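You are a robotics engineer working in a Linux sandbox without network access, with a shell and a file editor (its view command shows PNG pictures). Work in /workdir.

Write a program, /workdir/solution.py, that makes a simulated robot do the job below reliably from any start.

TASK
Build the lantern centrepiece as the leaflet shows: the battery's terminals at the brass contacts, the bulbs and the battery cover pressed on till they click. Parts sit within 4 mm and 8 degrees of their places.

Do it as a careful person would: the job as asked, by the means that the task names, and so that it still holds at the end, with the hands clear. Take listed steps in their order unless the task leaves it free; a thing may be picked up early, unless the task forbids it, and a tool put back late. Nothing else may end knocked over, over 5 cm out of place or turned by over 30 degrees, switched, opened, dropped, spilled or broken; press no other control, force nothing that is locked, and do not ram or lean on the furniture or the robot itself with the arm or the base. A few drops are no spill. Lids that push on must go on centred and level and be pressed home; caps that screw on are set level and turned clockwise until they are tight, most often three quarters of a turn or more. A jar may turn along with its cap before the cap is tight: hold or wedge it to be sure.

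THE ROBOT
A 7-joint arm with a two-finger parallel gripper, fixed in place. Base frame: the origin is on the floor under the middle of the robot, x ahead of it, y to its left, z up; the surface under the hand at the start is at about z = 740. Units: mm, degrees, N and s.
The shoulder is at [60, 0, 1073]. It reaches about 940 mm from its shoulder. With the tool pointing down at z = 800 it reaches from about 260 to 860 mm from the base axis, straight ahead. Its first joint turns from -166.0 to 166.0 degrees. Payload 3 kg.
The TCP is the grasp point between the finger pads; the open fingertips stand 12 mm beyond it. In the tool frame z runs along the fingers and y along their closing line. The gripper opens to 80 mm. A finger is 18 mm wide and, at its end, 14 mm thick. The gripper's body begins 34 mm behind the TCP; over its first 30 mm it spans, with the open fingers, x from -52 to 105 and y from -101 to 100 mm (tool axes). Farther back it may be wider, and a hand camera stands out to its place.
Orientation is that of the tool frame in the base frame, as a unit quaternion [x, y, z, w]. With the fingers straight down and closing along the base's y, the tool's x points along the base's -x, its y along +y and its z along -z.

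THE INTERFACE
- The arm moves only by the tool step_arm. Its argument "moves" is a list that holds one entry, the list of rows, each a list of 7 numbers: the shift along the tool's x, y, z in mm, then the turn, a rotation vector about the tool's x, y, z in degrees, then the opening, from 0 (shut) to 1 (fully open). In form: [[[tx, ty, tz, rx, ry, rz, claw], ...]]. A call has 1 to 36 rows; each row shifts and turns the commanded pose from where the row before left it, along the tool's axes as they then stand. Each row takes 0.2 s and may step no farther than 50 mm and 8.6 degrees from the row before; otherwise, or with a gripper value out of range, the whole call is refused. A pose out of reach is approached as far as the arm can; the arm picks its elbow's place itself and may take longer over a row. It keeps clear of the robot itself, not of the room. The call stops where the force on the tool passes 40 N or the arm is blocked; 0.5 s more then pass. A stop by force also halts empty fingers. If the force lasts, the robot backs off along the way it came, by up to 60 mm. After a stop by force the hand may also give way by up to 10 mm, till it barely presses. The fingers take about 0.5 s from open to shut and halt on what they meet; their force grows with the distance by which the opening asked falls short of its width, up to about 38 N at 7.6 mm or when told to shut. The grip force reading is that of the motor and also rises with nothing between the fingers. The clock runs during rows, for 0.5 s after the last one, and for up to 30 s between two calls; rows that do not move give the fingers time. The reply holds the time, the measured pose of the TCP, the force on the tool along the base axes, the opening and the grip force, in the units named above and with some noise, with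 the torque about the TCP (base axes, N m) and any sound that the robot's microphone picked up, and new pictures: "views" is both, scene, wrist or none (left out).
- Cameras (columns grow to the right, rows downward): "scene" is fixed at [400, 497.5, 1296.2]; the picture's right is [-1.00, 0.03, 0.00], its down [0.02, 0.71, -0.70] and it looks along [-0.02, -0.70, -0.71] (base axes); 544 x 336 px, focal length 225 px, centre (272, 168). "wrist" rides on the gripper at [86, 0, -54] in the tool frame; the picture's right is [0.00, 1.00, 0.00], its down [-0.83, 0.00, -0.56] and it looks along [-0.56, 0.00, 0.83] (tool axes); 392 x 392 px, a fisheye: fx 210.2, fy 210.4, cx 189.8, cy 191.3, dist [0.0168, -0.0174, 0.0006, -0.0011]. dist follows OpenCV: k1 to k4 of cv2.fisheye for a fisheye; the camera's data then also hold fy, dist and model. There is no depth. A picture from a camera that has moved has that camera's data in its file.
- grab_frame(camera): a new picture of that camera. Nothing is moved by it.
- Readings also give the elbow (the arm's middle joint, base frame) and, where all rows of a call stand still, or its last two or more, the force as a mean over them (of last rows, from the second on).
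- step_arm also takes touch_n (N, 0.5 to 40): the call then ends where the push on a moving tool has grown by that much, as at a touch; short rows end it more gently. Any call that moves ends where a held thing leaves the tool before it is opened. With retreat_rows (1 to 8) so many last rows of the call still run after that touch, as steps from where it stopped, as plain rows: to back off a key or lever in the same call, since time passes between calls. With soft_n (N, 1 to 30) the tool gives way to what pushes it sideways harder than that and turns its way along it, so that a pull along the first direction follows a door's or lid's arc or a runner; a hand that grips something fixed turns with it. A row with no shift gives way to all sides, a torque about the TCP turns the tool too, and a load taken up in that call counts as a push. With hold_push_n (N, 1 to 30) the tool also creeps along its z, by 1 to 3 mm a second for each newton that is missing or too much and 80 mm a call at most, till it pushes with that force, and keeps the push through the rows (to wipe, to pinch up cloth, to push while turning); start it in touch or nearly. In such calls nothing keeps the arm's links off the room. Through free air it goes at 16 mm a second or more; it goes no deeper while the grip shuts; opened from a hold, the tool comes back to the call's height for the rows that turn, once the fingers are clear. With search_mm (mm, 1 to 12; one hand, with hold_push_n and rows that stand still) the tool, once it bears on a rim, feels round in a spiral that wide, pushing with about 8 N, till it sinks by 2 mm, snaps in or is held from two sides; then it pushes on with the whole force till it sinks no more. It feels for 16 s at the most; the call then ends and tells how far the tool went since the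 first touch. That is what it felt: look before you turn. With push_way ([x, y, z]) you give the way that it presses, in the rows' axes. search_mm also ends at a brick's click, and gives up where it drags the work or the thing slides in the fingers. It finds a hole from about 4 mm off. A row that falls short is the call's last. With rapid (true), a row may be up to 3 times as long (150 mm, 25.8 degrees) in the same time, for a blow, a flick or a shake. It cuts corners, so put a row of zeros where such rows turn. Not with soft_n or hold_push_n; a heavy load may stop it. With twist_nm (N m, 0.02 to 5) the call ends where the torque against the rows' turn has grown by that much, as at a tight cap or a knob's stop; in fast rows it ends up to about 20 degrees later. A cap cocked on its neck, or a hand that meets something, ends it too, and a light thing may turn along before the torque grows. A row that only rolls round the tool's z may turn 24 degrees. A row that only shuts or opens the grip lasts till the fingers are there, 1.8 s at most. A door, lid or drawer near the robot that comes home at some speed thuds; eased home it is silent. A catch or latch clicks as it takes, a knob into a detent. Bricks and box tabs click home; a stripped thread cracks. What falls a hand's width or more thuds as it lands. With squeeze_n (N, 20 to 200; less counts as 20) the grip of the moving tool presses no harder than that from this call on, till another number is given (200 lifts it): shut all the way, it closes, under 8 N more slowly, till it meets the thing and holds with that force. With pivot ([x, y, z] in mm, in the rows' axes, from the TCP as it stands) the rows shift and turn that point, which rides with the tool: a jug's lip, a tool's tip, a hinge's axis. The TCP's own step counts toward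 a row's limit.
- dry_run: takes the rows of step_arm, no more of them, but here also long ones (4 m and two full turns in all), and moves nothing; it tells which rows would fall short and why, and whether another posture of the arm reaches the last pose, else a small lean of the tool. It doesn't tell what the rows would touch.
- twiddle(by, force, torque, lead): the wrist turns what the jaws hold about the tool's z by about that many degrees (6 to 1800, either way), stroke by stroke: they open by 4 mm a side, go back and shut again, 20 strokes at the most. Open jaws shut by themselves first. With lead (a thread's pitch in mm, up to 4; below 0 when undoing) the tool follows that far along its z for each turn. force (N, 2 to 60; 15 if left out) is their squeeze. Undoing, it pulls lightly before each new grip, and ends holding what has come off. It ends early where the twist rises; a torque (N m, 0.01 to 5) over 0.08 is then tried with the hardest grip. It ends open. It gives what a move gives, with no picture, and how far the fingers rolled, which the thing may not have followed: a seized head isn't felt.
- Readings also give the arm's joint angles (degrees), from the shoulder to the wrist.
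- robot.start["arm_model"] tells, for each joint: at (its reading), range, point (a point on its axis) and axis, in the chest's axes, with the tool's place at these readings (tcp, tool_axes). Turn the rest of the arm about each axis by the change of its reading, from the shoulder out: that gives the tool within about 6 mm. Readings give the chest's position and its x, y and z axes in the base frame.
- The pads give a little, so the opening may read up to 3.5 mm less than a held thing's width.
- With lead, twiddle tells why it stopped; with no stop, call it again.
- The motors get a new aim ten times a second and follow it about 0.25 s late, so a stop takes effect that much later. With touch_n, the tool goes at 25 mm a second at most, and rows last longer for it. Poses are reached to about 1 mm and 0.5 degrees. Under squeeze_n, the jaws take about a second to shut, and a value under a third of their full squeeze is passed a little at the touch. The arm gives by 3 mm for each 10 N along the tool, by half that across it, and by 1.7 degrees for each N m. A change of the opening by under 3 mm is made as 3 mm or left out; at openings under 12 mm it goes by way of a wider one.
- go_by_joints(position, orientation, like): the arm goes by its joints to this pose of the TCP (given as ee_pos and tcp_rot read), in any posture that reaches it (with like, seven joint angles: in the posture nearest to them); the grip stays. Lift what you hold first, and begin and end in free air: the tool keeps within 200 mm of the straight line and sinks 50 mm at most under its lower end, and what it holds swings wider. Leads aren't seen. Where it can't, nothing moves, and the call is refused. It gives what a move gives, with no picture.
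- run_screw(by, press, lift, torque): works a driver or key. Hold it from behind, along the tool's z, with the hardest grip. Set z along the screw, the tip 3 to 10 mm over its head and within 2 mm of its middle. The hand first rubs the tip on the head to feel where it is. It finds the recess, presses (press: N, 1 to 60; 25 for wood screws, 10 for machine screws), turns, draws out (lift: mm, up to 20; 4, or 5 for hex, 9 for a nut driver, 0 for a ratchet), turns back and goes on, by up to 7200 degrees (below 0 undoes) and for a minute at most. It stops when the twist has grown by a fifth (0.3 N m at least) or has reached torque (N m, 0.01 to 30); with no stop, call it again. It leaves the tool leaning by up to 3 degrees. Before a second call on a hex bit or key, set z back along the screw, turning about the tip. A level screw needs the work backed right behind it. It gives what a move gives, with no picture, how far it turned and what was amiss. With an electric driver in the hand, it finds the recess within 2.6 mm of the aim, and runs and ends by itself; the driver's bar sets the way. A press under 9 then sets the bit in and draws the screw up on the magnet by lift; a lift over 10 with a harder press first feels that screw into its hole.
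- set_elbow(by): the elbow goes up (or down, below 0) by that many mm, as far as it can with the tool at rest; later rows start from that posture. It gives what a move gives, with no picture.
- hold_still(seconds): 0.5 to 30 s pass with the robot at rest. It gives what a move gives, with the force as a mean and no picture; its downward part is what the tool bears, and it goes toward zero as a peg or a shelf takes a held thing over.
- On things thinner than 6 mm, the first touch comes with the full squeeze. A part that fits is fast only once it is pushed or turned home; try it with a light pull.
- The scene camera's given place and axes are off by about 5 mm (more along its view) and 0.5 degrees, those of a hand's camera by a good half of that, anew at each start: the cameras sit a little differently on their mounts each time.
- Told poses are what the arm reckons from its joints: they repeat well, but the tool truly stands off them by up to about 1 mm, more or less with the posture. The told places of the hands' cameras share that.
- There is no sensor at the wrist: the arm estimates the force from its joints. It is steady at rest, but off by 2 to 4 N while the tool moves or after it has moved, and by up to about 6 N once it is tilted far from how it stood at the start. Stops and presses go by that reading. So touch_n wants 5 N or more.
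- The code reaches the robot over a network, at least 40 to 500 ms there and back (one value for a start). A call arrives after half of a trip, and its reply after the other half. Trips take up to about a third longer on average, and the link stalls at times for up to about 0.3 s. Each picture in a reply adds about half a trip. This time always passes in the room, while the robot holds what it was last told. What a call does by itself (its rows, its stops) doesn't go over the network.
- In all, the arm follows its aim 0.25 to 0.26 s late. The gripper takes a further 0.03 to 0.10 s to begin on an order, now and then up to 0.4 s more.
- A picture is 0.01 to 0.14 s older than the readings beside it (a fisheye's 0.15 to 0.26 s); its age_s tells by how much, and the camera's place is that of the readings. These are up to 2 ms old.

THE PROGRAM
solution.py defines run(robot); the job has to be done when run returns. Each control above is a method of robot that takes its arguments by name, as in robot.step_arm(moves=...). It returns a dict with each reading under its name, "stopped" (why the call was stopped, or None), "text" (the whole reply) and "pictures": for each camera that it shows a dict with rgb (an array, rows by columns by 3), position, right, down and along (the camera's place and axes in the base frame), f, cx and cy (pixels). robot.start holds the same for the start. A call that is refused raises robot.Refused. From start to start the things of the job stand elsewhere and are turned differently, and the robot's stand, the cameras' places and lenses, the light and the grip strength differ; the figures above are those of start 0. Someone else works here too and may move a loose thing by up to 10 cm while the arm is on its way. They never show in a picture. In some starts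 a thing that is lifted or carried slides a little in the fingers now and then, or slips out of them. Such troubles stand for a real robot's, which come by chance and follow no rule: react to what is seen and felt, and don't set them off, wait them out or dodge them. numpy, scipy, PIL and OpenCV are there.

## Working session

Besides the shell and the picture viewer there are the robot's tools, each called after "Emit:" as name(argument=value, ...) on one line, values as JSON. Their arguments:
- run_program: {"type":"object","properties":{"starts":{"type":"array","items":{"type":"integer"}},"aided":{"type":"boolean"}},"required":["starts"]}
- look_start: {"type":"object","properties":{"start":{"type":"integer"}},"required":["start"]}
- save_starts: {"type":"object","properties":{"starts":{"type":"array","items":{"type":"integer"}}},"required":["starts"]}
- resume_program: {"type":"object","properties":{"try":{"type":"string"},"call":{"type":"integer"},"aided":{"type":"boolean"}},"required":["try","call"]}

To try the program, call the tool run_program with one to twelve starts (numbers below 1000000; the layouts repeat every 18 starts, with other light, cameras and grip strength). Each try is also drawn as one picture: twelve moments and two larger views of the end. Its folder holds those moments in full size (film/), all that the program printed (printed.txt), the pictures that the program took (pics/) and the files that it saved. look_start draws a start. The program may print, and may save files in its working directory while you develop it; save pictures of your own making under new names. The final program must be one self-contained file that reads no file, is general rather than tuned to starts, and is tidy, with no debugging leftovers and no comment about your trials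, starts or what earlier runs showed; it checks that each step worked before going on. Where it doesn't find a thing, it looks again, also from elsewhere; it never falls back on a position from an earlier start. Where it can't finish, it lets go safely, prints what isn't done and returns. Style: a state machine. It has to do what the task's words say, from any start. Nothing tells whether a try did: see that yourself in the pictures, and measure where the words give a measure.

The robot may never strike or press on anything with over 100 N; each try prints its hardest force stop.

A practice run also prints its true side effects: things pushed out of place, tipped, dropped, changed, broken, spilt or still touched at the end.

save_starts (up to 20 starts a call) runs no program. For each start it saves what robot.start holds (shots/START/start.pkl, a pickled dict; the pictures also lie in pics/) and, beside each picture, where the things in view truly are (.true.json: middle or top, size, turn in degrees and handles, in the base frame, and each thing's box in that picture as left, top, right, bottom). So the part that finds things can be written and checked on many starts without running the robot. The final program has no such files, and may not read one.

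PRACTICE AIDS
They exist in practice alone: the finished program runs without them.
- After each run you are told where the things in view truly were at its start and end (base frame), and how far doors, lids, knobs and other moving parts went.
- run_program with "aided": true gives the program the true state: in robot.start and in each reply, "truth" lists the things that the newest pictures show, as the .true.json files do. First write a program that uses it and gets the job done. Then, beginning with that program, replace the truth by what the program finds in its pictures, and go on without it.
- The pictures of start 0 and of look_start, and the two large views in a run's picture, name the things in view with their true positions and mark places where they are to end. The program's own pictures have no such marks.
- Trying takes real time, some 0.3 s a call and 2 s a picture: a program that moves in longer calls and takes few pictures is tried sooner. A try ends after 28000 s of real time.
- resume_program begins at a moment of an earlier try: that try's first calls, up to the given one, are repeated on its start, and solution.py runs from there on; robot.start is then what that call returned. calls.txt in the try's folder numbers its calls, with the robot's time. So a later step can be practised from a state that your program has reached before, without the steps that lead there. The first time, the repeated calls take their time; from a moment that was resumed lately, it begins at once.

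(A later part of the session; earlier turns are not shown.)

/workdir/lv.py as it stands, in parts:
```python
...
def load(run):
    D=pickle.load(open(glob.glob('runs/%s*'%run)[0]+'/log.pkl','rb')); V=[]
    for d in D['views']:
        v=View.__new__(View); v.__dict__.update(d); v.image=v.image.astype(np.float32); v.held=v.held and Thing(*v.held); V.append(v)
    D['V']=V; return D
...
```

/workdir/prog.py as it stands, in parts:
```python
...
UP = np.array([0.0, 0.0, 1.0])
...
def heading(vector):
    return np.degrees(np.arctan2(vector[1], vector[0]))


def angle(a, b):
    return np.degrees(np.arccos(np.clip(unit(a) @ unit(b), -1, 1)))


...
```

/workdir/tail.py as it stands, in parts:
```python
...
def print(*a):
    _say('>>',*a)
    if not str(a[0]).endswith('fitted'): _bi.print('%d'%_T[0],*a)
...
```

Emit:
run_program(starts=[1,2,3,4,5,17])

```text
start 1: the program ran to its end; ended at 698 s after 515 calls; force stops 1, the hardest at 40 N; side effects: lights bulb1 is still touched; picture: runs/011_start1/film.png
truly, at the start (base frame, mm): oak centrepiece foot middle [597.0, 66.0, 754.0], turned -92.0 degrees; short stem middle [549.0, 276.0, 769.0], turned -105.0 degrees; small white lantern middle [738.0, -287.0, 763.0], turned 17.0 degrees; medium stem middle [706.0, -7.0, 781.0], turned -62.0 degrees; small yellow lantern middle [493.0, -202.0, 763.0], turned 14.0 degrees; long stem middle [647.0, 482.0, 794.0], turned 137.0 degrees; small red lantern middle [658.0, -166.0, 763.0], turned 67.0 degrees; medium stem middle [664.0, 423.0, 781.0], turned -165.0 degrees; small yellow lantern middle [937.0, -166.0, 763.0], turned 59.0 degrees; short stem middle [492.0, 36.0, 769.0], turned 27.0 degrees; small white lantern middle [496.0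, -370.0, 763.0], turned -151.0 degrees; block battery middle [755.0, -88.0, 748.0], turned -84.0 degrees; lantern bulb middle [501.0, 212.0, 748.0], turned 142.0 degrees; lantern bulb middle [392.0, 246.0, 748.0], turned 113.0 degrees; lantern bulb middle [569.0, 329.0, 748.0], turned 28.0 degrees; lantern bulb middle [622.0, 292.0, 748.0], turned 123.0 degrees
truly, at the end (base frame, mm): oak centrepiece foot middle [597.0, 66.0, 754.0], turned -92.0 degrees; short stem middle [622.0, -74.0, 777.0], turned -156.0 degrees; small white lantern middle [738.0, -287.0, 763.0], turned 17.0 degrees; medium stem middle [631.0, 135.0, 789.0], turned -45.0 degrees; small yellow lantern middle [493.0, -202.0, 763.0], turned 14.0 degrees; long stem middle [628.0, 65.0, 802.0], turned 103.0 degrees; small red lantern middle [658.0, -166.0, 763.0], turned 67.0 degrees; medium stem middle [625.0, -5.0, 789.0], turned 119.0 degrees; small yellow lantern middle [937.0, -166.0, 763.0], turned 59.0 degrees; short stem middle [633.0, 205.0, 777.0], turned 43.0 degrees; small white lantern middle [496.0, -370.0, 763.0], turned -151.0 degrees; lantern bulb middle [632.0, 205.0, 858.0], turned -175.0 degrees; lantern bulb middle [622.0, 292.0, 748.0], turned 123.0 degrees; battery cover middle [575.0, 67.0, 776.0], turned -92.0 degrees; stem holder middle [720.0, 360.0, 750.0], turned -90.0 degrees; leaflet middle [914.0, 104.0, 873.0], turned -89.0 degrees
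128 the battery is not under the hand
697 Not fitted: 5 x bulb, 2 x white lantern, 2 x yellow lantern, 1 x red lantern

start 2: the program ran to its end; ended at 1073 s after 648 calls; force stops 1, the hardest at 40 N; side effects: none; picture: runs/011_start2/film.png
truly, at the start (base frame, mm): oak centrepiece foot middle [465.0, 115.0, 754.0], turned 176.0 degrees; short stem middle [676.0, 282.0, 769.0], turned -126.0 degrees; small white lantern middle [649.0, -253.0, 763.0], turned -128.0 degrees; medium stem middle [733.0, 296.0, 781.0], turned 179.0 degrees; small yellow lantern middle [525.0, -28.0, 763.0], turned 180.0 degrees; long stem middle [518.0, 611.0, 794.0], turned -114.0 degrees; small red lantern middle [600.0, -55.0, 763.0], turned 90.0 degrees; medium stem middle [819.0, 443.0, 781.0], turned 178.0 degrees; small yellow lantern middle [674.0, -136.0, 763.0], turned -60.0 degrees; short stem middle [517.0, 243.0, 769.0], turned -139.0 degrees; small white lantern middle [447.0, -225.0, 763.0], turned 38.0 degrees; block battery middle [727.0, 18.0, 748.0], turned 2.0 degrees; lantern bulb middle [609.0, 239.0, 748.0], turned 20.0 degrees; lantern bulb middle [432.0, 373.0, 748.0], turned 26.0 degrees; lantern bulb middle [496.0, 457.0, 748.0], turned 19.0 degrees; lantern bulb middle [572.0, 343.0, 748.0], turned -165.0 degrees
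truly, at the end (base frame, mm): oak centrepiece foot middle [465.0, 115.0, 754.0], turned 176.0 degrees; short stem middle [323.0, 95.0, 777.0], turned 172.0 degrees; small white lantern middle [323.0, 94.0, 821.0], turned 92.0 degrees; medium stem middle [533.0, 80.0, 789.0], turned 148.0 degrees; small yellow lantern middle [533.0, 80.0, 846.0], turned 177.0 degrees; long stem middle [463.0, 85.0, 802.0], turned -151.0 degrees; small red lantern middle [464.0, 85.0, 871.0], turned -154.0 degrees; medium stem middle [393.0, 90.0, 789.0], turned -14.0 degrees; small yellow lantern middle [394.0, 90.0, 846.0], turned -48.0 degrees; small white lantern middle [604.0, 75.0, 821.0], turned 66.0 degrees; lantern bulb middle [393.0, 90.0, 838.0], turned 102.0 degrees; lantern bulb middle [323.0, 95.0, 813.0], turned 88.0 degrees; battery cover middle [466.0, 138.0, 776.0], turned 176.0 degrees
212 medium stem put aside
1071 The centrepiece is built.

start 3: the program ran to its end; ended at 1006 s after 699 calls; force stops 0; side effects: none; picture: runs/011_start3/film.png
truly, at the start (base frame, mm): oak centrepiece foot middle [605.0, 138.0, 754.0], turned -99.0 degrees; short stem middle [606.0, 574.0, 769.0], turned -60.0 degrees; small white lantern middle [810.0, -115.0, 763.0], turned -71.0 degrees; medium stem middle [753.0, 134.0, 781.0], turned 22.0 degrees; small yellow lantern middle [610.0, -99.0, 763.0], turned -50.0 degrees; long stem middle [712.0, 581.0, 794.0], turned -128.0 degrees; small red lantern middle [696.0, -127.0, 763.0], turned -100.0 degrees; medium stem middle [759.0, 243.0, 781.0], turned 17.0 degrees; small yellow lantern middle [791.0, -258.0, 763.0], turned 39.0 degrees; short stem middle [842.0, 190.0, 769.0], turned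 159.0 degrees; small white lantern middle [700.0, -303.0, 763.0], turned 48.0 degrees; block battery middle [853.0, 68.0, 748.0], turned 101.0 degrees; lantern bulb middle [480.0, 298.0, 748.0], turned -62.0 degrees; lantern bulb middle [594.0, 360.0, 748.0], turned 16.0 degrees; lantern bulb middle [626.0, 495.0, 748.0], turned -42.0 degrees; lantern bulb middle [684.0, 383.0, 748.0], turned -97.0 degrees
truly, at the end (base frame, mm): oak centrepiece foot middle [605.0, 138.0, 754.0], turned -99.0 degrees; short stem middle [612.0, -5.0, 777.0], turned -114.0 degrees; small white lantern middle [658.0, 270.0, 821.0], turned -40.0 degrees; medium stem middle [646.0, 202.0, 789.0], turned 32.0 degrees; small yellow lantern middle [624.0, 65.0, 846.0], turned -105.0 degrees; long stem middle [635.0, 133.0, 802.0], turned -131.0 degrees; small red lantern middle [635.0, 133.0, 871.0], turned -64.0 degrees; medium stem middle [623.0, 64.0, 789.0], turned 6.0 degrees; small yellow lantern middle [646.0, 202.0, 846.0], turned 76.0 degrees; short stem middle [658.0, 271.0, 777.0], turned -170.0 degrees; small white lantern middle [613.0, -4.0, 821.0], turned 98.0 degrees; battery cover middle [582.0, 142.0, 776.0], turned -99.0 degrees; stem holder middle [820.0, 460.0, 750.0], turned -90.0 degrees
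189 short stem put aside
482 carry: a move was refused: it found no way there; nothing moved
735 bulb put aside
1005 The centrepiece is built.

start 4: the program ran to its end; ended at 928 s after 812 calls; force stops 0; side effects: lights bulb0 is still touched; picture: runs/011_start4/film.png
truly, at the start (base frame, mm): oak centrepiece foot middle [442.0, 150.0, 754.0], turned -179.0 degrees; short stem middle [639.0, 320.0, 769.0], turned -59.0 degrees; small white lantern middle [557.0, -214.0, 763.0], turned -134.0 degrees; medium stem middle [617.0, 562.0, 781.0], turned 179.0 degrees; small yellow lantern middle [491.0, -49.0, 763.0], turned 36.0 degrees; long stem middle [426.0, 355.0, 794.0], turned -83.0 degrees; small red lantern middle [753.0, -99.0, 763.0], turned 107.0 degrees; medium stem middle [665.0, 385.0, 781.0], turned -136.0 degrees; small yellow lantern middle [722.0, -238.0, 763.0], turned 127.0 degrees; short stem middle [751.0, 119.0, 769.0], turned -24.0 degrees; small white lantern middle [351.0, -202.0, 763.0], turned -42.0 degrees; block battery middle [635.0, -58.0, 748.0], turned -134.0 degrees; lantern bulb middle [438.0, 259.0, 748.0], turned -74.0 degrees; lantern bulb middle [460.0, 408.0, 748.0], turned -29.0 degrees; lantern bulb middle [383.0, 434.0, 748.0], turned -161.0 degrees; lantern bulb middle [580.0, 241.0, 754.0], turned 56.0 degrees
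truly, at the end (base frame, mm): oak centrepiece foot middle [442.0, 150.0, 754.0], turned -179.0 degrees; short stem middle [302.0, 119.0, 777.0], turned 104.0 degrees; small white lantern middle [557.0, -214.0, 763.0], turned -134.0 degrees; long stem middle [442.0, 120.0, 802.0], turned -98.0 degrees; small red lantern middle [753.0, -99.0, 763.0], turned 107.0 degrees; small yellow lantern middle [722.0, -238.0, 763.0], turned 127.0 degrees; small white lantern middle [351.0, -202.0, 763.0], turned -42.0 degrees; lantern bulb middle [442.0, 118.0, 952.0], turned 92.0 degrees; lantern bulb middle [302.0, 119.0, 813.0], turned 88.0 degrees; stem holder middle [720.0, 410.0, 750.0], turned -90.0 degrees
395 short stem put aside
399 the short stem is not where it was seen
654 the bulb is not under the hand
772 the foot is not where it was seen
787 the foot is not where it was seen
801 the foot is not where it was seen
814 the foot is not where it was seen
827 the foot is not where it was seen
842 the foot is not where it was seen
855 the foot is not where it was seen
870 the foot is not where it was seen
884 the foot is not where it was seen
897 the foot is not where it was seen
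911 the foot is not where it was seen
926 the foot is not where it was seen
927 Not fitted: 1 x bulb, 2 x white lantern, 2 x yellow lantern, 1 x red lantern

start 5: the program ran to its end; ended at 895 s after 750 calls; force stops 0; side effects: none; picture: runs/011_start5/film.png
truly, at the start (base frame, mm): oak centrepiece foot middle [541.0, 136.0, 754.0], turned -87.0 degrees; short stem middle [462.0, 403.0, 769.0], turned -8.0 degrees; small white lantern middle [560.0, -202.0, 763.0], turned 174.0 degrees; medium stem middle [556.0, 448.0, 781.0], turned -174.0 degrees; small yellow lantern middle [565.0, -99.0, 763.0], turned -108.0 degrees; long stem middle [799.0, 506.0, 794.0], turned 129.0 degrees; small red lantern middle [669.0, 12.0, 763.0], turned -177.0 degrees; medium stem middle [620.0, 550.0, 781.0], turned 11.0 degrees; small yellow lantern middle [806.0, -95.0, 763.0], turned -75.0 degrees; short stem middle [739.0, 285.0, 769.0], turned -43.0 degrees; small white lantern middle [652.0, -276.0, 763.0], turned -108.0 degrees; block battery middle [749.0, 16.0, 748.0], turned -17.0 degrees; lantern bulb middle [620.0, 383.0, 754.0], turned 91.0 degrees; lantern bulb middle [518.0, 517.0, 748.0], turned 12.0 degrees; lantern bulb middle [567.0, 627.0, 748.0], turned 85.0 degrees; lantern bulb middle [578.0, 371.0, 748.0], turned -176.0 degrees
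truly, at the end (base frame, mm): oak centrepiece foot middle [544.0, 136.0, 754.0], turned -87.0 degrees; short stem middle [582.0, -2.0, 777.0], turned -54.0 degrees; small white lantern middle [567.0, 277.0, 821.0], turned -136.0 degrees; medium stem middle [571.0, 207.0, 789.0], turned 162.0 degrees; small yellow lantern middle [580.0, 68.0, 846.0], turned -117.0 degrees; long stem middle [574.0, 137.0, 802.0], turned -64.0 degrees; small red lantern middle [576.0, 138.0, 871.0], turned 79.0 degrees; medium stem middle [578.0, 68.0, 789.0], turned -35.0 degrees; small yellow lantern middle [571.0, 208.0, 846.0], turned -39.0 degrees; small white lantern middle [583.0, -3.0, 821.0], turned -43.0 degrees; battery cover middle [521.0, 135.0, 776.0], turned 94.0 degrees; stem holder middle [720.0, 460.0, 750.0], turned -90.0 degrees; leaflet middle [922.0, 252.0, 873.0], turned -93.0 degrees
489 bulb put aside
560 bulb put aside
629 bulb put aside
894 The centrepiece is built.

start 17: the program ran to its end; ended at 369 s after 308 calls; force stops 0; side effects: lights stem3 is still touched; picture: runs/011_start17/film.png
truly, at the start (base frame, mm): oak centrepiece foot middle [589.0, 122.0, 754.0], turned -87.0 degrees; short stem middle [797.0, 381.0, 769.0], turned -136.0 degrees; small white lantern middle [654.0, -199.0, 763.0], turned 108.0 degrees; medium stem middle [445.0, 451.0, 781.0], turned -100.0 degrees; small yellow lantern middle [355.0, -9.0, 763.0], turned 39.0 degrees; long stem middle [537.0, 483.0, 794.0], turned 105.0 degrees; small red lantern middle [720.0, -18.0, 763.0], turned 41.0 degrees; medium stem middle [853.0, 431.0, 781.0], turned 154.0 degrees; small yellow lantern middle [744.0, -129.0, 763.0], turned 76.0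 degrees; short stem middle [654.0, 374.0, 769.0], turned 42.0 degrees; small white lantern middle [529.0, -271.0, 763.0], turned -135.0 degrees; block battery middle [746.0, 165.0, 748.0], turned -50.0 degrees; lantern bulb middle [483.0, 373.0, 748.0], turned 70.0 degrees; lantern bulb middle [560.0, 333.0, 748.0], turned 102.0 degrees; lantern bulb middle [572.0, 416.0, 748.0], turned 40.0 degrees; lantern bulb middle [661.0, 593.0, 748.0], turned -31.0 degrees
truly, at the end (base frame, mm): oak centrepiece foot middle [593.0, 122.0, 754.0], turned -87.0 degrees; short stem middle [631.0, -16.0, 777.0], turned -167.0 degrees; small white lantern middle [654.0, -199.0, 763.0], turned 108.0 degrees; medium stem middle [619.0, 194.0, 789.0], turned -108.0 degrees; small yellow lantern middle [355.0, -9.0, 763.0], turned 39.0 degrees; long stem middle [537.0, 483.0, 794.0], turned 105.0 degrees; small red lantern middle [720.0, -18.0, 763.0], turned 41.0 degrees; medium stem middle [854.0, 432.0, 916.0], turned 154.0 degrees; small yellow lantern middle [744.0, -129.0, 763.0], turned 76.0 degrees; short stem middle [616.0, 264.0, 777.0], turned 58.0 degrees; small white lantern middle [529.0, -271.0, 763.0], turned -135.0 degrees; lantern bulb middle [661.0, 593.0, 748.0], turned -31.0 degrees; battery cover middle [570.0, 121.0, 776.0], turned 93.0 degrees; stem holder middle [720.0, 460.0, 750.0], turned -90.0 degrees; leaflet middle [916.0, 54.0, 873.0], turned -92.0 degrees
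367 carry: a move was refused: it found no way there; nothing moved
367 search: a move was refused: it found no way there; nothing moved
367 search: a move was refused: it found no way there; nothing moved
367 search: a move was refused: it found no way there; nothing moved
367 search: a move was refused: it found no way there; nothing moved
367 search: a move was refused: it found no way there; nothing moved
367 search: a move was refused: it found no way there; nothing moved
367 search: a move was refused: it found no way there; nothing moved
367 search: a move was refused: it found no way there; nothing moved
367 search: a move was refused: it found no way there; nothing moved
367 search: a move was refused: it found no way there; nothing moved
367 search: a move was refused: it found no way there; nothing moved
367 search: a move was refused: it found no way there; nothing moved
367 search: a move was refused: it found no way there; nothing moved
367 search: a move was refused: it found no way there; nothing moved
367 Not fitted: 1 x medium stem, 1 x long stem, 5 x bulb, 2 x white lantern, 2 x yellow lantern, 1 x red lantern
```

```bash
cd /workdir; cat > lg.sh <<'E'
#!/bin/sh
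# lg.sh RUN from to : log excerpt
awk -v a=$2 -v b=$3 '$1+0>=a && $1+0<=b' runs/$1/log.txt | sed -e 's/: the force on the tool changed by as much as was asked; the commanded pose now lies on the row.s line, as far along as the tool got \[\]//' -e 's/  */ /g' -e 's/-0\.00 /0 /g; s/ 0\.00/ 0/g; s/-0\.00\]/0]/' | cut -c1-${4:-170}
E
chmod +x lg.sh; ./lg.sh 011_start1 115 150; echo; ./lg.sh 011_start1 440 700 | head -70; echo; grep -h "40 N\|passed" runs/011_start[12]/log.txt | cut -c1-300
```

```text
 124.9 loc approach red lantern [21] [0.49 -0.53 0.21 0 0 2.43] sup [0.86]
 124.9 loc approach cover [21] [-0.43 0.38 0.60 0 0 -0.22] sup [0.73]
 124.9 loc approach battery [21] [0.25 -0.49 0.55 0 0 -0.88] sup [0.91]
 124.9 loc approach medium stem [21] [0.16 -0.38 0.06 0 0 0.92] sup [0.85]
 128.1 loc approach battery [21, 22] [0.06 0.04 0.44 0 0 -0.15] sup [0.91 0.07]
 128.1 >> the battery is not under the hand
 130.0 SEARCH call 52 battery
 139.8 map foot[596 66 753] leaflet[908 103 876] yellow lantern[493 -201 762] yellow lantern[937 -165 762] white lantern[496 -370 762] white lantern[738 -287 761] red lan
 139.8 CHOOSE call 58 battery
 139.8 plan battery [757 -180 746] cost 8 tilt 10 
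 139.8 APPROACH call 58 battery
 144.4 loc approach yellow lantern [26] [0.13 -0.32 0.09 0 0 0.13] sup [0.88]
 144.4 loc approach white lantern [26] [-0.24 0.09 0.71 0 0 0.63] sup [0.89]
 144.4 loc approach red lantern [26] [-0.68 -0.09 0.65 0 0 -1.64] sup [0.79]
 144.4 loc approach battery [26] [0.25 -0.11 0.06 0 0 -0.21] sup [0.94]
 147.5 loc approach battery [26, 27] [0.02 -0.20 0.42 0 0 -0.72] sup [0.91 0.75]
 147.5 GRASP call 62 battery

 446.3 loc approach bulb [68] [-1.01 -0.69 -0.19 0 0 0.19] sup [0.77]
 446.3 loc approach bulb [68] [0.52 0.36 -0.18 0 0 0.95] sup [0.85]
 446.3 loc approach bulb [68] [-0.61 0.81 -0.25 0 0 -1.24] sup [0.87]
 449.6 loc approach bulb [68, 69] [0.27 0.39 -0.23 0 0 0.19] sup [0.81 0.91]
 449.6 GRASP call 247 bulb
 460.9 hold bulb [70] [0.18 0.02 0.57 -0.09 -0.33 0.09] sup 0.82 gap 15.1
 460.9 CARRY call 254 bulb
 469.9 hold bulb [71] [0.27 -0.15 -0.29 0.01 0.23 0.07] sup 0.67 gap 15.1
 469.9 loc carry foot [71] [0.37 -0.35 0 0 0 -0.13] sup [0.96]
 469.9 INSERT call 258 bulb
 473.0 hold bulb [72] [0.89 0.02 -0.08 -0.01 0.24 -0.01] sup 0.77 gap 15.1
 473.0 loc measure_slot foot [72] [0.98 0.04 0 0 0 -0.01] sup [0.93]
 473.0 loc measure_slot short stem [71, 72] [-0.66 0.05 0.56 0.50 0.26 0] sup [0.76 0.73]
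 479.1 ! stopped in row 8 [625.5 207.3 816.5] F [0.7 -0.4 1.6] gap 15.1
 500.7 ! stopped in row 7 [624.7 206.5 819.9] F [0.6 0.4 0.9] gap 15.1
 570.6 ! stopped in row 2: the force on the tool passed its limit at 40 N (the readings are from after the stop); the commanded pose is now the measured one [] [627.9 206
 576.4 ! stopped in row 7 [623.8 206.6 820.4] F [1.7 -0.3 0.3] gap 15.1
 618.0 ! stopped in row 7 [626.8 205.6 818.8] F [1.2 0.1 -0.1] gap 15.1
 642.0 ! stopped in row 7 [627.4 208.0 819.0] F [1.9 2.3 -1.1] gap 15.1
 697.6 PUT_ASIDE call 443 bulb
 697.6 GIVE_UP call 443 bulb
 697.6 >> Not fitted: 5 x bulb, 2 x white lantern, 2 x yellow lantern, 1 x red lantern

 570.6    ! stopped in row 2: the force on the tool passed its limit at 40 N (the readings are from after the stop); the commanded pose is now the measured one [] [627.9 206.5 813.4] F [-0.3 1.5 -0.1] gap 15.1
 228.0    ! stopped in row 1: the force on the tool passed its limit at 40 N (the readings are from after the stop); the commanded pose is now the measured one [] [744.4 191.2 759.3] F [-0.4 0.7 2.0] gap 45.5
```

```bash
cd /workdir && cat > la.py <<'E'
from dev import *
D=pickle.load(open(glob.glob('runs/%s*'%sys.argv[1])[0]+'/log.pkl','rb'))
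for e in D['log']:
    if e[0]=='arm' and float(sys.argv[2])<=e[1]<=float(sys.argv[3]): print('%.1f'%e[1],e[2][:3,3].round(1),'tilt %.1f yaw %.1f'%(angle(e[2][:3,2],-UP)*np.sign(e[2][2,0]),heading(e[2][:3,1])-90),'F',e[3],'gap',e[4],'STOP' if e[6] else '', e[5].round(0) if len(sys.argv)>4 else '')
E
python3 la.py 011_start1 472 530; python3 lv.py 011_start1 70:bulb 71:bulb 72:bulb 72 72:stem 71:stem; ./lg.sh 011_start2 215 245
```

```text
473.0 [624.4 207.6 834.5] tilt -44.8 yaw -16.4 F [-0.2 -0.9 -0.6] gap 15.1  
474.6 [625.  206.5 828.2] tilt -44.8 yaw -17.0 F [-0.1 -0.9 -0.2] gap 15.1  
475.6 [624.9 206.7 826.6] tilt -44.8 yaw -16.9 F [-0.3 -0.9  0.2] gap 15.1  
476.5 [625.  206.5 825.1] tilt -44.8 yaw -16.9 F [-0.1 -0.2 -0.2] gap 15.1  
479.1 [625.5 207.3 816.5] tilt -44.8 yaw -16.9 F [ 0.7 -0.4  1.6] gap 15.1 STOP 
480.3 [625.6 207.4 816.3] tilt -45.0 yaw -17.0 F [ 0.6 -0.9  5.4] gap 15.1  
481.4 [625.7 207.5 816.2] tilt -45.0 yaw -17.0 F [ 0.2 -0.8  7.9] gap 15.1  
482.6 [626.2 207.7 815.8] tilt -45.1 yaw -16.9 F [ 0.  -0.2 12.2] gap 15.1  
483.8 [627.1 207.4 814.2] tilt -45.2 yaw -17.0 F [-0.5 -0.3 12. ] gap 15.1  
485.0 [627.3 206.5 813. ] tilt -45.2 yaw -17.0 F [-1.7 -1.1 13.6] gap 15.1  
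486.1 [627.6 206.4 813. ] tilt -45.2 yaw -17.0 F [-3.4 -1.9 17.9] gap 15.1  
487.3 [627.6 206.3 813. ] tilt -45.3 yaw -17.1 F [-4.3 -2.4 22.8] gap 15.1  
488.5 [627.7 206.4 813.2] tilt -45.3 yaw -17.1 F [-6.4 -2.4 25.8] gap 15.1  
489.7 [627.7 206.4 813.2] tilt -45.3 yaw -17.1 F [-7.6 -2.8 30.6] gap 15.1  
490.9 [627.7 206.4 813.2] tilt -45.4 yaw -17.1 F [-8.4 -3.3 35.2] gap 15.1  
491.9 [627.2 206.6 813.2] tilt -45.3 yaw -17.0 F [-2.  -1.8 17.9] gap 15.1  
492.9 [627.2 206.6 813.1] tilt -45.1 yaw -17.0 F [-0.3 -1.1 10.6] gap 15.1  
493.9 [627.1 206.8 813.2] tilt -45.1 yaw -17.0 F [ 0.4 -0.8  8.1] gap 15.1  
494.9 [626.4 207.2 813.3] tilt -44.9 yaw -16.9 F [ 1.2 -0.4  3.4] gap 15.1  
496.5 [623.6 207.1 827. ] tilt -44.8 yaw -16.9 F [-0.2  0.3 -2.7] gap 15.1  
497.5 [624.8 206.1 826.3] tilt -44.3 yaw -16.4 F [-0.5  0.6 -0.5] gap 15.1  
498.5 [623.6 208.  825. ] tilt -44.8 yaw -17.0 F [-0.4  0.7  0.1] gap 15.1  
500.7 [624.7 206.5 819.9] tilt -45.0 yaw -17.1 F [0.6 0.4 0.9] gap 15.1 STOP 
502.0 [624.1 207.2 818.5] tilt -45.0 yaw -17.0 F [ 0.8 -0.3  0.6] gap 15.1  
503.1 [625.4 206.9 816.5] tilt -45.0 yaw -17.0 F [ 0.9 -0.7  1.3] gap 15.1  
504.3 [625.2 206.9 814.9] tilt -45.1 yaw -17.1 F [0.7 0.1 1. ] gap 15.1  
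505.5 [626.1 206.6 813.5] tilt -45.2 yaw -17.1 F [1.  0.7 2.7] gap 15.1  
506.7 [626.1 206.7 813.3] tilt -45.1 yaw -17.0 F [1.  0.7 5.6] gap 15.1  
507.9 [626.8 206.7 813. ] tilt -45.2 yaw -17.0 F [0.1 0.8 8.3] gap 15.1  
509.1 [627.2 206.5 813. ] tilt -45.2 yaw -17.0 F [-1.8  0.6 13.5] gap 15.1  
510.3 [627.3 206.4 813. ] tilt -45.4 yaw -17.2 F [-3.2  0.4 18.5] gap 15.1  
511.5 [627.5 206.3 813.1] tilt -45.4 yaw -17.2 F [-3.6  0.2 20.6] gap 15.1  
512.6 [627.7 206.2 813.1] tilt -45.4 yaw -17.2 F [-5.9 -0.5 25.6] gap 15.1  
513.8 [627.8 206.2 813.1] tilt -45.5 yaw -17.1 F [-7.5 -0.8 30.8] gap 15.1  
515.0 [627.8 206.2 813. ] tilt -45.6 yaw -17.1 F [-7.6 -1.  33.1] gap 15.1  
516.0 [627.6 206.3 813.1] tilt -45.4 yaw -17.2 F [-3.1  0.  18.8] gap 15.1  
516.9 [627.2 206.5 813.1] tilt -45.4 yaw -17.0 F [ 0.2  0.1 10.7] gap 15.1  
517.9 [627.1 206.7 813.2] tilt -45.1 yaw -17.0 F [1.1 0.7 6.6] gap 15.1  
518.9 [626.6 206.7 813.3] tilt -45.2 yaw -17.1 F [1.8 1.1 4.1] gap 15.1  
520.5 [624.5 205.6 826.9] tilt -44.6 yaw -16.5 F [ 1.1 -0.5 -2.4] gap 15.1  
521.5 [624.7 206.3 826.5] tilt -44.7 yaw -17.1 F [ 1.2 -0.7 -2.3] gap 15.1  
522.4 [624.8 205.7 825.3] tilt -44.6 yaw -16.6 F [ 0.3 -0.1 -1.6] gap 15.1  
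525.2 [625.2 205.7 813.2] tilt -44.8 yaw -17.0 F [ 0.7 -0.3  3.7] gap 15.1  
526.4 [625.9 206.  812.9] tilt -45.0 yaw -17.0 F [ 0.6 -0.3  8. ] gap 15.1  
527.6 [626.  205.9 812.9] tilt -45.1 yaw -17.0 F [-0.2  0.  11. ] gap 15.1  
528.8 [626.1 206.  812.9] tilt -45.1 yaw -17.1 F [-1.6  0.2 16.6] gap 15.1  
530.0 [626.7 205.8 812.8] tilt -45.1 yaw -17.1 F [-5.3  0.3 22.1] gap 15.1  
 218.5 loc approach cover [29] [-0.14 0.23 0.86 0 0 -0.06] sup [0.72]
 218.5 loc approach short stem [29] [-0.30 0.32 0.30 0 0 -2.69] sup [0.89]
 222.2 loc approach cover [29, 30] [0.13 -0.16 0.88 0 0 0.03] sup [0.71 0.65]
 222.2 GRASP call 91 cover
 228.0 ! stopped in row 1: the force on the tool passed its limit at 40 N (the readings are from after the stop); the commanded pose is now the measured one [] [744.4 191
 234.2 hold cover [31] [-1.28 0 -0.87 -0.03 -0.07 0.05] sup 0.80 gap 31.2
 234.2 CARRY call 98 cover
 239.6 hold cover [32] [0.01 -0.02 0.04 -0.04 0.21 0.07] sup 0.67 gap 31.2
 239.6 loc carry foot [32] [0.46 0.17 0 0 0 -0.01] sup [0.75]
 239.6 INSERT call 100 cover
 243.3 hold cover [33] [-0.01 -0.02 0.03 0.01 0.09 0.01] sup 0.54 gap 31.2
 243.3 loc measure_slot foot [33] [-0.12 -0.01 0 0 0 0] sup [0.81]
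```

View /workdir/v/a.png

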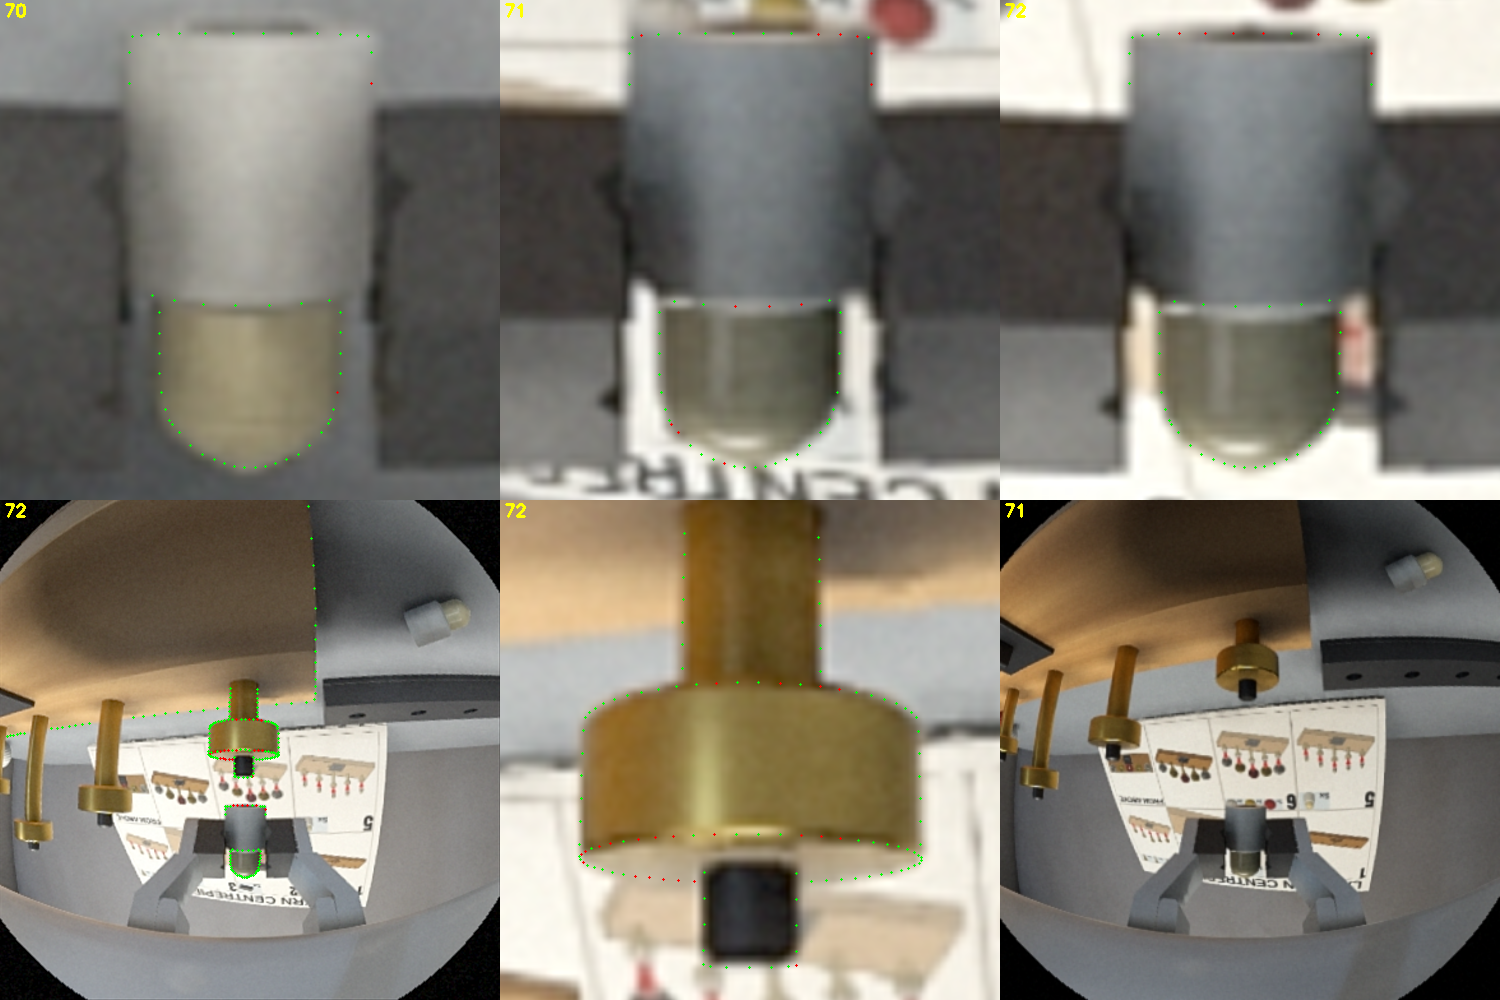

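```bash
cd /workdir && python3 la.py 011_start1 695 700; python3 la.py 011_start1 450 461; echo; python3 la.py 011_start2 222 235; echo; python3 la.py 010 600 612;  python3 la.py 010 660 672; for s in 1 2 3 4 5; do echo $s; grep -h "snap" runs/011_start$s/log.txt | cut -c1-120; done; sed -n 240,256p runs/011_start1/calls.txt | cut -c1-200
```

```text
695.4 [624.5 207.2 812.9] tilt -44.8 yaw -16.9 F [-0.6  0.4  9.3] gap 14.8  
696.4 [623.7 207.7 812.8] tilt -44.6 yaw -16.9 F [0.4 0.1 4.5] gap 14.8  
697.6 [623.5 207.  848.4] tilt -44.5 yaw -16.9 F [ 1.8  1.2 -2.1] gap 14.8  
452.3 [391.  248.2 759.3] tilt 45.1 yaw -246.8 F [ 0.9 -0.2 -1. ] gap 34.6  
453.5 [390.8 248.4 755.8] tilt 45.1 yaw -246.8 F [ 0.8  0.8 -0.4] gap 34.6  
455.6 [390.8 248.3 756. ] tilt 45.1 yaw -246.8 F [ 0.8  0.6 -0.6] gap 15.1  
456.8 [390.8 248.3 756. ] tilt 45.1 yaw -246.8 F [ 0.9  0.4 -0.5] gap 15.1  
458.0 [390.7 247.8 770.8] tilt 45.1 yaw -246.8 F [ 0.8  0.5 -0.8] gap 15.1  
459.6 [390.3 247.2 861.2] tilt 45.0 yaw -247.1 F [ 0.8  0.7 -3.2] gap 15.1  
460.9 [390.3 247.4 861. ] tilt 45.0 yaw -247.0 F [ 0.9  0.8 -2.9] gap 15.1  

222.2 [744.3 190.2 796.6] tilt 0.2 yaw -7.3 F [1.4 0.7 1.8] gap 50.4  
225.4 [744.3 191.3 762.1] tilt -0.3 yaw -7.0 F [0.2 0.4 0.4] gap 50.4  
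226.8 [744.6 191.3 759.3] tilt 0.2 yaw -6.9 F [-1.   0.8  3.2] gap 50.7  
228.0 [744.4 191.2 759.3] tilt 0.0 yaw -6.9 F [-0.4  0.7  2. ] gap 45.5 STOP 
229.6 [744.6 191.3 759.6] tilt 0.1 yaw -6.9 F [-1.1  0.9  3. ] gap 31.2  
230.9 [744.6 191.2 774.3] tilt 0.0 yaw -6.9 F [ 0.7 -0.9 -0.4] gap 31.2  
232.7 [744.3 191.4 864.9] tilt 0.0 yaw -6.9 F [ 0.2  0.  -0.6] gap 31.2  
234.2 [744.5 191.4 864.6] tilt 0.1 yaw -6.9 F [ 0.2  0.  -0.4] gap 31.2  

600.7 [ 408.  -140.7  823.1] tilt -54.2 yaw 67.1 F [-1.2 -2.6  0.9] gap 14.8  
603.2 [ 407.9 -140.2  815.5] tilt -54.3 yaw 67.1 F [-0.7 -0.8  2.3] gap 14.8 STOP 
604.5 [ 408.  -140.6  815.2] tilt -54.4 yaw 67.1 F [-0.7 -0.4  7.6] gap 14.8  
605.8 [ 408.1 -140.1  815. ] tilt -54.4 yaw 67.1 F [-0.9 -0.8 11.2] gap 14.8  
607.0 [ 408.  -140.1  814. ] tilt -54.5 yaw 67.0 F [-1.7 -0.8 13.2] gap 14.8  
608.2 [ 407.8 -140.   814.1] tilt -54.3 yaw 67.1 F [-1.2 -0.7  9.3] gap 14.8  
609.3 [ 407.5 -139.9  814.3] tilt -54.3 yaw 67.0 F [-0.6 -0.1  2.1] gap 14.8  
610.8 [ 407.5 -139.8  814.2] tilt -54.3 yaw 67.0 F [ 0.  -0.3  1.3] gap 33.8  
660.3 [676.4 -33.8 816.4] tilt -44.9 yaw -218.1 F [ 0.3 -1.9  4.2] gap 14.8 STOP 
661.6 [676.7 -33.7 816. ] tilt -45.0 yaw -218.2 F [ 1.2 -2.4  6.2] gap 14.8  
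662.9 [676.3 -33.9 815.9] tilt -45.0 yaw -218.2 F [ 1.  -2.2  8. ] gap 14.8  
664.2 [676.4 -33.7 815.7] tilt -45.0 yaw -218.3 F [ 0.8 -2.1 11.7] gap 14.8  
665.4 [676.  -33.  814.6] tilt -45.1 yaw -218.1 F [ 0.  -0.9 14. ] gap 14.8  
666.5 [676.1 -33.2 814.7] tilt -45.1 yaw -218.1 F [-0.1 -0.3  7.6] gap 14.8  
667.6 [676.3 -33.2 814.6] tilt -45.1 yaw -218.1 F [-0.1 -0.5  8. ] gap 14.8  
668.7 [676.5 -33.2 814.7] tilt -45.1 yaw -218.2 F [ 0.3 -0.2  3.5] gap 14.8  
670.2 [676.  -33.7 813.4] tilt -45.1 yaw -218.2 F [ 0.9 -0.1  0.8] gap 33.8  
671.9 [676.4 -33.9 853.3] tilt -45.0 yaw -218.2 F [ 0.8 -1.  -0.1] gap 33.8  
1
 214.5    ! None ['heard: snap'] [574.2 66.8 787.4] F [-4.1 -1.2 15.2] gap 13.7
2
 254.8    ! None ['heard: snap'] [466.6 137.0 785.3] F [-3.0 0.9 15.1] gap 31.2
 559.6    ! None ['heard: snap'] [609.2 76.6 813.8] F [0.4 -1.4 13.6] gap 14.8
 620.2    ! None ['heard: snap'] [323.2 100.7 813.5] F [1.0 0.1 13.2] gap 14.8
 676.7    ! None ['heard: snap'] [536.8 75.4 838.7] F [-1.7 -0.8 13.1] gap 14.8
 733.7    ! None ['heard: snap'] [392.1 97.5 836.5] F [2.3 -0.9 13.6] gap 14.8
 792.5    ! None ['heard: snap'] [463.8 89.0 858.4] F [0.6 -1.6 8.7] gap 14.8
3
 234.0    ! None ['heard: snap'] [581.9 141.7 785.6] F [-3.9 0.3 17.4] gap 13.6
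 515.4    ! None ['heard: snap'] [657.2 277.7 812.6] F [-3.6 3.1 16.1] gap 15.2
 575.5    ! None ['heard: snap'] [616.9 -7.6 813.6] F [3.4 0.2 13.2] gap 15.2
 632.2    ! None ['heard: snap'] [642.7 204.6 833.2] F [-0.9 0.7 14.7] gap 15.2
 690.3    ! None ['heard: snap'] [627.5 62.0 837.9] F [3.9 0.8 13.0] gap 15.2
 776.5    ! None ['heard: snap'] [640.9 130.7 864.0] F [3.4 0.2 12.6] gap 14.9
4
 266.6    ! None ['heard: snap'] [442.4 173.3 784.3] F [-0.8 -1.6 14.7] gap 13.5
 598.4    ! None ['heard: snap'] [581.4 120.9 812.1] F [0.5 -0.4 13.7] gap 15.0
 641.2    ! None ['heard: snap'] [302.6 124.5 810.7] F [3.0 0.6 14.1] gap 15.3
 699.3    ! None ['heard: snap'] [516.4 114.2 837.9] F [-0.5 -0.5 13.7] gap 14.7
 742.5    ! None ['heard: snap'] [371.2 125.9 836.0] F [1.5 0.0 13.5] gap 15.3
5
 165.0    ! None ['heard: snap'] [522.4 134.4 784.9] F [-6.0 -2.1 18.8] gap 13.2
 409.8    ! None ['heard: snap'] [568.8 278.7 810.2] F [-3.1 -1.0 15.1] gap 14.7
 454.5    ! None ['heard: snap'] [587.5 -5.9 812.9] F [-0.3 -0.7 14.0] gap 15.0
 526.0    ! None ['heard: snap'] [577.4 209.8 839.1] F [-0.8 1.9 14.2] gap 14.7
 594.6    ! None ['heard: snap'] [586.9 68.3 838.4] F [-0.8 0.2 15.4] gap 14.4
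 690.3    ! None ['heard: snap'] [581.4 139.6 863.4] F [-0.9 1.1 10.8] gap 14.4
240 346.4 s step_arm
241 347.6 s hold_still
242 347.9 s grab_frame
243 349.3 s step_arm
244 351.1 s step_arm
245 352.9 s go_by_joints
246 354.1 s hold_still
247 354.4 s grab_frame
248 356.1 s step_arm
249 357.3 s hold_still
250 357.6 s grab_frame
251 359.9 s step_arm
252 361.3 s step_arm
253 363.4 s step_arm
254 364.6 s step_arm
255 365.9 s step_arm
256 367.4 s step_arm
```

```bash
cd /workdir && grep -h " hold " runs/011_*/log.txt | awk '{s=$(NF-2); if (s<0.5) print}' | cut -c1-150; echo; ./lg.sh 011_start3 470 500; python3 la.py 011_start3 478 484 j; echo; ./lg.sh 011_start17 345 367 | head -14; python3 la.py 011_start17 350 367 j | head -12; echo; ./lg.sh 011_start4 380 412;  ./lg.sh 011_start4 645 670; ./lg.sh 011_start4 745 775
```

```text
 711.2    hold bulb [85] [0.63 0.12 0.23 -0.02 -1.00 0.04] sup 0.29 gap 14.8
 767.0    hold bulb [91] [0.07 0.09 -0.08 -0.03 0.04 0.10] sup 0.48 gap 14.8
 777.4    hold bulb [92] [0.08 -0.05 -0.09 0.01 -0.03 0.02] sup 0.44 gap 14.8
 781.2    hold bulb [93] [-0.19 -0.07 -0.17 0.01 0.27 0.01] sup 0.38 gap 14.8
 829.3    hold white lantern [97] [0.15 -0.16 -0.06 0.08 0.86 -0.01] sup 0.49 gap 48.6
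 834.4    hold white lantern [98] [-0.68 -0.12 -0.59 0.07 -1.74 -0.00] sup 0.41 gap 48.6
 838.9    hold white lantern [99] [-0.60 0.09 -0.24 0.08 -1.14 -0.01] sup 0.48 gap 48.6
 943.9    hold yellow lantern [110] [-0.20 -0.00 -0.14 -0.06 -0.47 -0.00] sup 0.45 gap 51.0
 948.4    hold yellow lantern [111] [-0.55 -0.05 -0.27 -0.12 -0.95 0.00] sup 0.39 gap 51.0
 989.9    hold yellow lantern [116] [-0.17 -0.03 0.04 -0.11 0.13 -0.01] sup 0.41 gap 49.4
 993.6    hold yellow lantern [117] [-0.43 0.01 -0.26 -0.08 -0.87 -0.00] sup 0.47 gap 49.4
1030.0    hold red lantern [121] [0.21 -0.06 -0.33 -0.04 1.57 0.00] sup 0.45 gap 49.1
1035.8    hold red lantern [122] [-0.69 -0.00 -0.35 0.03 -1.18 -0.01] sup 0.37 gap 49.1
1039.4    hold red lantern [123] [0.08 0.12 -0.09 -0.02 -0.33 -0.00] sup 0.44 gap 49.1
 481.1    hold bulb [66] [0.27 -0.06 0.17 0.04 0.22 0.03] sup 0.44 gap 15.2
 500.5    hold bulb [70] [0.74 0.22 0.77 -0.05 -0.70 0.07] sup 0.49 gap 15.2
 444.5    hold bulb [71] [-0.15 0.05 -0.21 -0.03 -0.61 -0.01] sup 0.48 gap 15.0
 863.9    hold red lantern [127] [-0.19 -0.12 -0.16 -0.02 -0.05 0.00] sup 0.45 gap 49.2
 871.5    hold red lantern [129] [0.06 -0.03 -0.09 -0.00 -0.07 -0.01] sup 0.39 gap 49.2

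 470.2 loc approach bulb [64, 65] [-0.34 -0.89 0.33 0 0 1.37] sup [0.75 0.47]
 470.2 GRASP call 251 bulb
 481.1 hold bulb [66] [0.27 -0.06 0.17 0.04 0.22 0.03] sup 0.44 gap 15.2
 481.1 CARRY call 258 bulb
 482.9 >> carry: a move was refused: it found no way there; nothing moved
 482.9 RECOVER call 259 bulb
 484.3 SEARCH call 260 bulb
 495.0 map foot[604 138 753] leaflet[1038 175 875] yellow lantern[610 -99 762] yellow lantern[790 -258 763] bulb[684 384 749] white lantern[699 -303 763] red lantern[695 
 495.0 CARRY call 266 bulb
478.2 [733.6 465.2 770.6] tilt -22.0 yaw 89.4 F [ 0.7 -0.4 -1.9] gap 15.2  [ 31.  72.   1.  52.  24.  47. -73.]
479.8 [733.2 465.2 859.9] tilt -21.9 yaw 89.4 F [ 1.  -2.3 -2.2] gap 15.2  [ 31.  61.   1.  58.  23.  51. -71.]
481.1 [733.4 465.4 860.3] tilt -22.0 yaw 89.4 F [ 1.6 -1.6 -1.8] gap 15.2  [ 31.  61.   1.  58.  23.  51. -71.]
482.9 [733.7 465.5 890.9] tilt -22.0 yaw 89.4 F [ 1.9 -2.4 -2. ] gap 15.2  [ 31.  58.   1.  59.  22.  53. -70.]

 346.6 loc release medium stem [65] [0.02 0.30 -0.34 0 0 0] sup [0.72]
 347.7 >> medium stem fitted
 347.7 CHOOSE call 212 medium stem
 347.7 plan medium stem [854 432 780] cost 23 tilt 52 
 347.7 APPROACH call 212 medium stem
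 353.7 loc approach medium stem [66] [-0.39 -0.40 -0.52 0 0 1.39] sup [0.85]
 356.1 loc approach medium stem [66, 67] [-0.16 0.01 -0.80 0 0 -1.78] sup [0.83 0.87]
 356.1 GRASP call 217 medium stem
 366.1 hold medium stem [68] [-0.93 0.16 0.16 -0.03 -0.57 -0.04] sup 0.83 gap 26.5
 366.1 CARRY call 224 medium stem
352.6 [853.3 432.4 914.1] tilt 52.0 yaw -158.4 F [-0.2 -0.2  0.8] gap 69.7  [  29.   67.   -4.   56.  -25.    6. -149.]
353.7 [853.6 431.4 914.3] tilt 51.9 yaw -158.3 F [-0.1 -0.2  0.4] gap 69.7  [  29.   67.   -4.   56.  -25.    6. -149.]
355.1 [853.5 431.5 847.5] tilt 52.0 yaw -158.5 F [-1.4  0.7  0.5] gap 45.5  [  29.   77.   -5.   47.  -25.    5. -148.]
356.1 [853.4 431.5 846.9] tilt 52.0 yaw -158.4 F [-1.2  0.7 -0.2] gap 45.5  [  29.   77.   -5.   47.  -25.    5. -148.]
358.3 [854.  431.9 812.6] tilt 52.0 yaw -158.4 F [-2.6  0.9  0.3] gap 45.5  [  28.   86.   -4.   36.  -24.    7. -150.]
359.4 [853.  431.3 808.8] tilt 52.0 yaw -158.4 F [-1.7  0.5  0.4] gap 45.5  [  28.   86.   -4.   37.  -24.    6. -149.]
361.5 [853.1 431.1 809. ] tilt 52.0 yaw -158.5 F [-0.9  0.5 -0.3] gap 26.6  [  28.   86.   -4.   37.  -24.    6. -149.]
362.5 [853.1 431.1 809. ] tilt 52.0 yaw -158.5 F [-1.   0.5 -0.2] gap 26.5  [  28.   86.   -4.   37.  -24.    6. -149.]
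363.5 [852.9 431.1 824.2] tilt 52.0 yaw -158.4 F [-0.4  1.6 -1.7] gap 26.5  [  28.   82.   -4.   42.  -25.    5. -148.]
365.0 [853.5 430.5 913.6] tilt 52.0 yaw -158.5 F [-1.4  1.6 -1.4] gap 26.5  [  28.   67.   -2.   56.  -28.    6. -148.]
366.1 [853.5 430.6 913.7] tilt 52.0 yaw -158.5 F [-1.4  1.6 -1.4] gap 26.5  [  28.   67.   -2.   56.  -28.    6. -147.]

 383.0 ! stopped in row 8 [300.4 117.8 809.0] F [0.9 1.2 2.2] gap 26.7
 384.0 PUT_ASIDE call 252 short stem
 395.9 >> short stem put aside
 395.9 CHOOSE call 258 short stem
 395.9 plan short stem [640 -20 767] cost 8 tilt 42 
 395.9 APPROACH call 258 short stem
 399.6 loc approach white lantern [76] [0.32 0.07 0.20 0 0 1.14] sup [0.88]
 399.6 loc approach yellow lantern [76] [-0.46 -0.89 -0.03 0 0 -0.85] sup [0.96]
 399.6 loc approach short stem [76] [-0.96 0.14 -0.14 0 0 -1.14] sup [0.33]
 399.6 >> the short stem is not where it was seen
 399.6 SEARCH call 261 short stem
 407.8 map foot[442 150 753] leaflet[930 211 872] yellow lantern[722 -239 761] white lantern[558 -215 762] red lantern[754 -99 761] yellow lantern[491 -50 762] bulb[436 2
 407.8 CHOOSE call 267 short stem
 407.8 plan short stem [648 -21 750] cost 14 tilt -17 
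 407.8 APPROACH call 267 short stem
 645.5 loc release bulb [115] [0.43 -0.42 -0.29 0 0 0] sup [0.70]
 646.6 >> bulb fitted
 646.6 CHOOSE call 437 bulb
 646.6 plan bulb [459 408 747] cost 4 tilt 37 
 646.6 APPROACH call 437 bulb
 652.0 loc approach bulb [116] [-0.37 -0.66 -0.14 0 0 -0.43] sup [0.82]
 654.5 loc approach bulb [116, 117] [-0.12 -0.23 -0.08 0 0 0.96] sup [0.82 0.16]
 654.5 >> the bulb is not under the hand
 655.8 SEARCH call 443 bulb
 663.1 map foot[442 151 753] leaflet[930 211 872] yellow lantern[722 -239 761] white lantern[558 -215 762] red lantern[754 -99 761] yellow lantern[491 -50 762] bulb[438 2
 663.1 CHOOSE call 449 bulb
 663.1 plan bulb [520 368 747] cost 4 tilt 37 
 663.1 APPROACH call 449 bulb
 668.6 loc approach bulb [121] [-0.68 -0.16 -0.14 0 0 -0.24] sup [0.76]
 668.6 loc approach bulb [121] [-0.29 -0.31 -0.02 0 0 0.49] sup [0.91]
 668.6 loc approach bulb [121] [-0.58 -1.82 -0.20 0 0 1.73] sup [0.90]
 748.4 loc release bulb [132] [-0.54 0.59 0.70 0 0 0] sup [0.53]
 749.4 >> bulb fitted
 749.4 CHOOSE call 512 bulb
 749.4 plan bulb [438 260 747] cost 9 tilt 0 
 749.4 APPROACH call 512 bulb
 754.0 loc approach bulb [133] [-0.68 0.12 0.11 0 0 -0.08] sup [0.90]
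 756.4 loc approach bulb [133, 134] [-0.03 -0.05 0.65 0 0 0.37] sup [0.90 0.71]
 756.4 GRASP call 517 bulb
 759.7 ! stopped in row 2 [437.1 262.9 752.5] F [-0.3 -0.5 2.3] gap 34.2
 765.7 hold bulb [135] [0.50 -0.05 0.29 0.02 -0.06 0] sup 0.53 gap 15.3
 765.7 CARRY call 524 bulb
 772.3 hold bulb [136] [0.29 -0.02 -0.12 0 -0.31 0.01] sup 0.64 gap 15.3
 772.3 loc carry foot [136] [0.00 0 0 0 0 0] sup [0.00]
 772.3 >> the foot is not where it was seen
 773.4 SEARCH call 529 bulb
```

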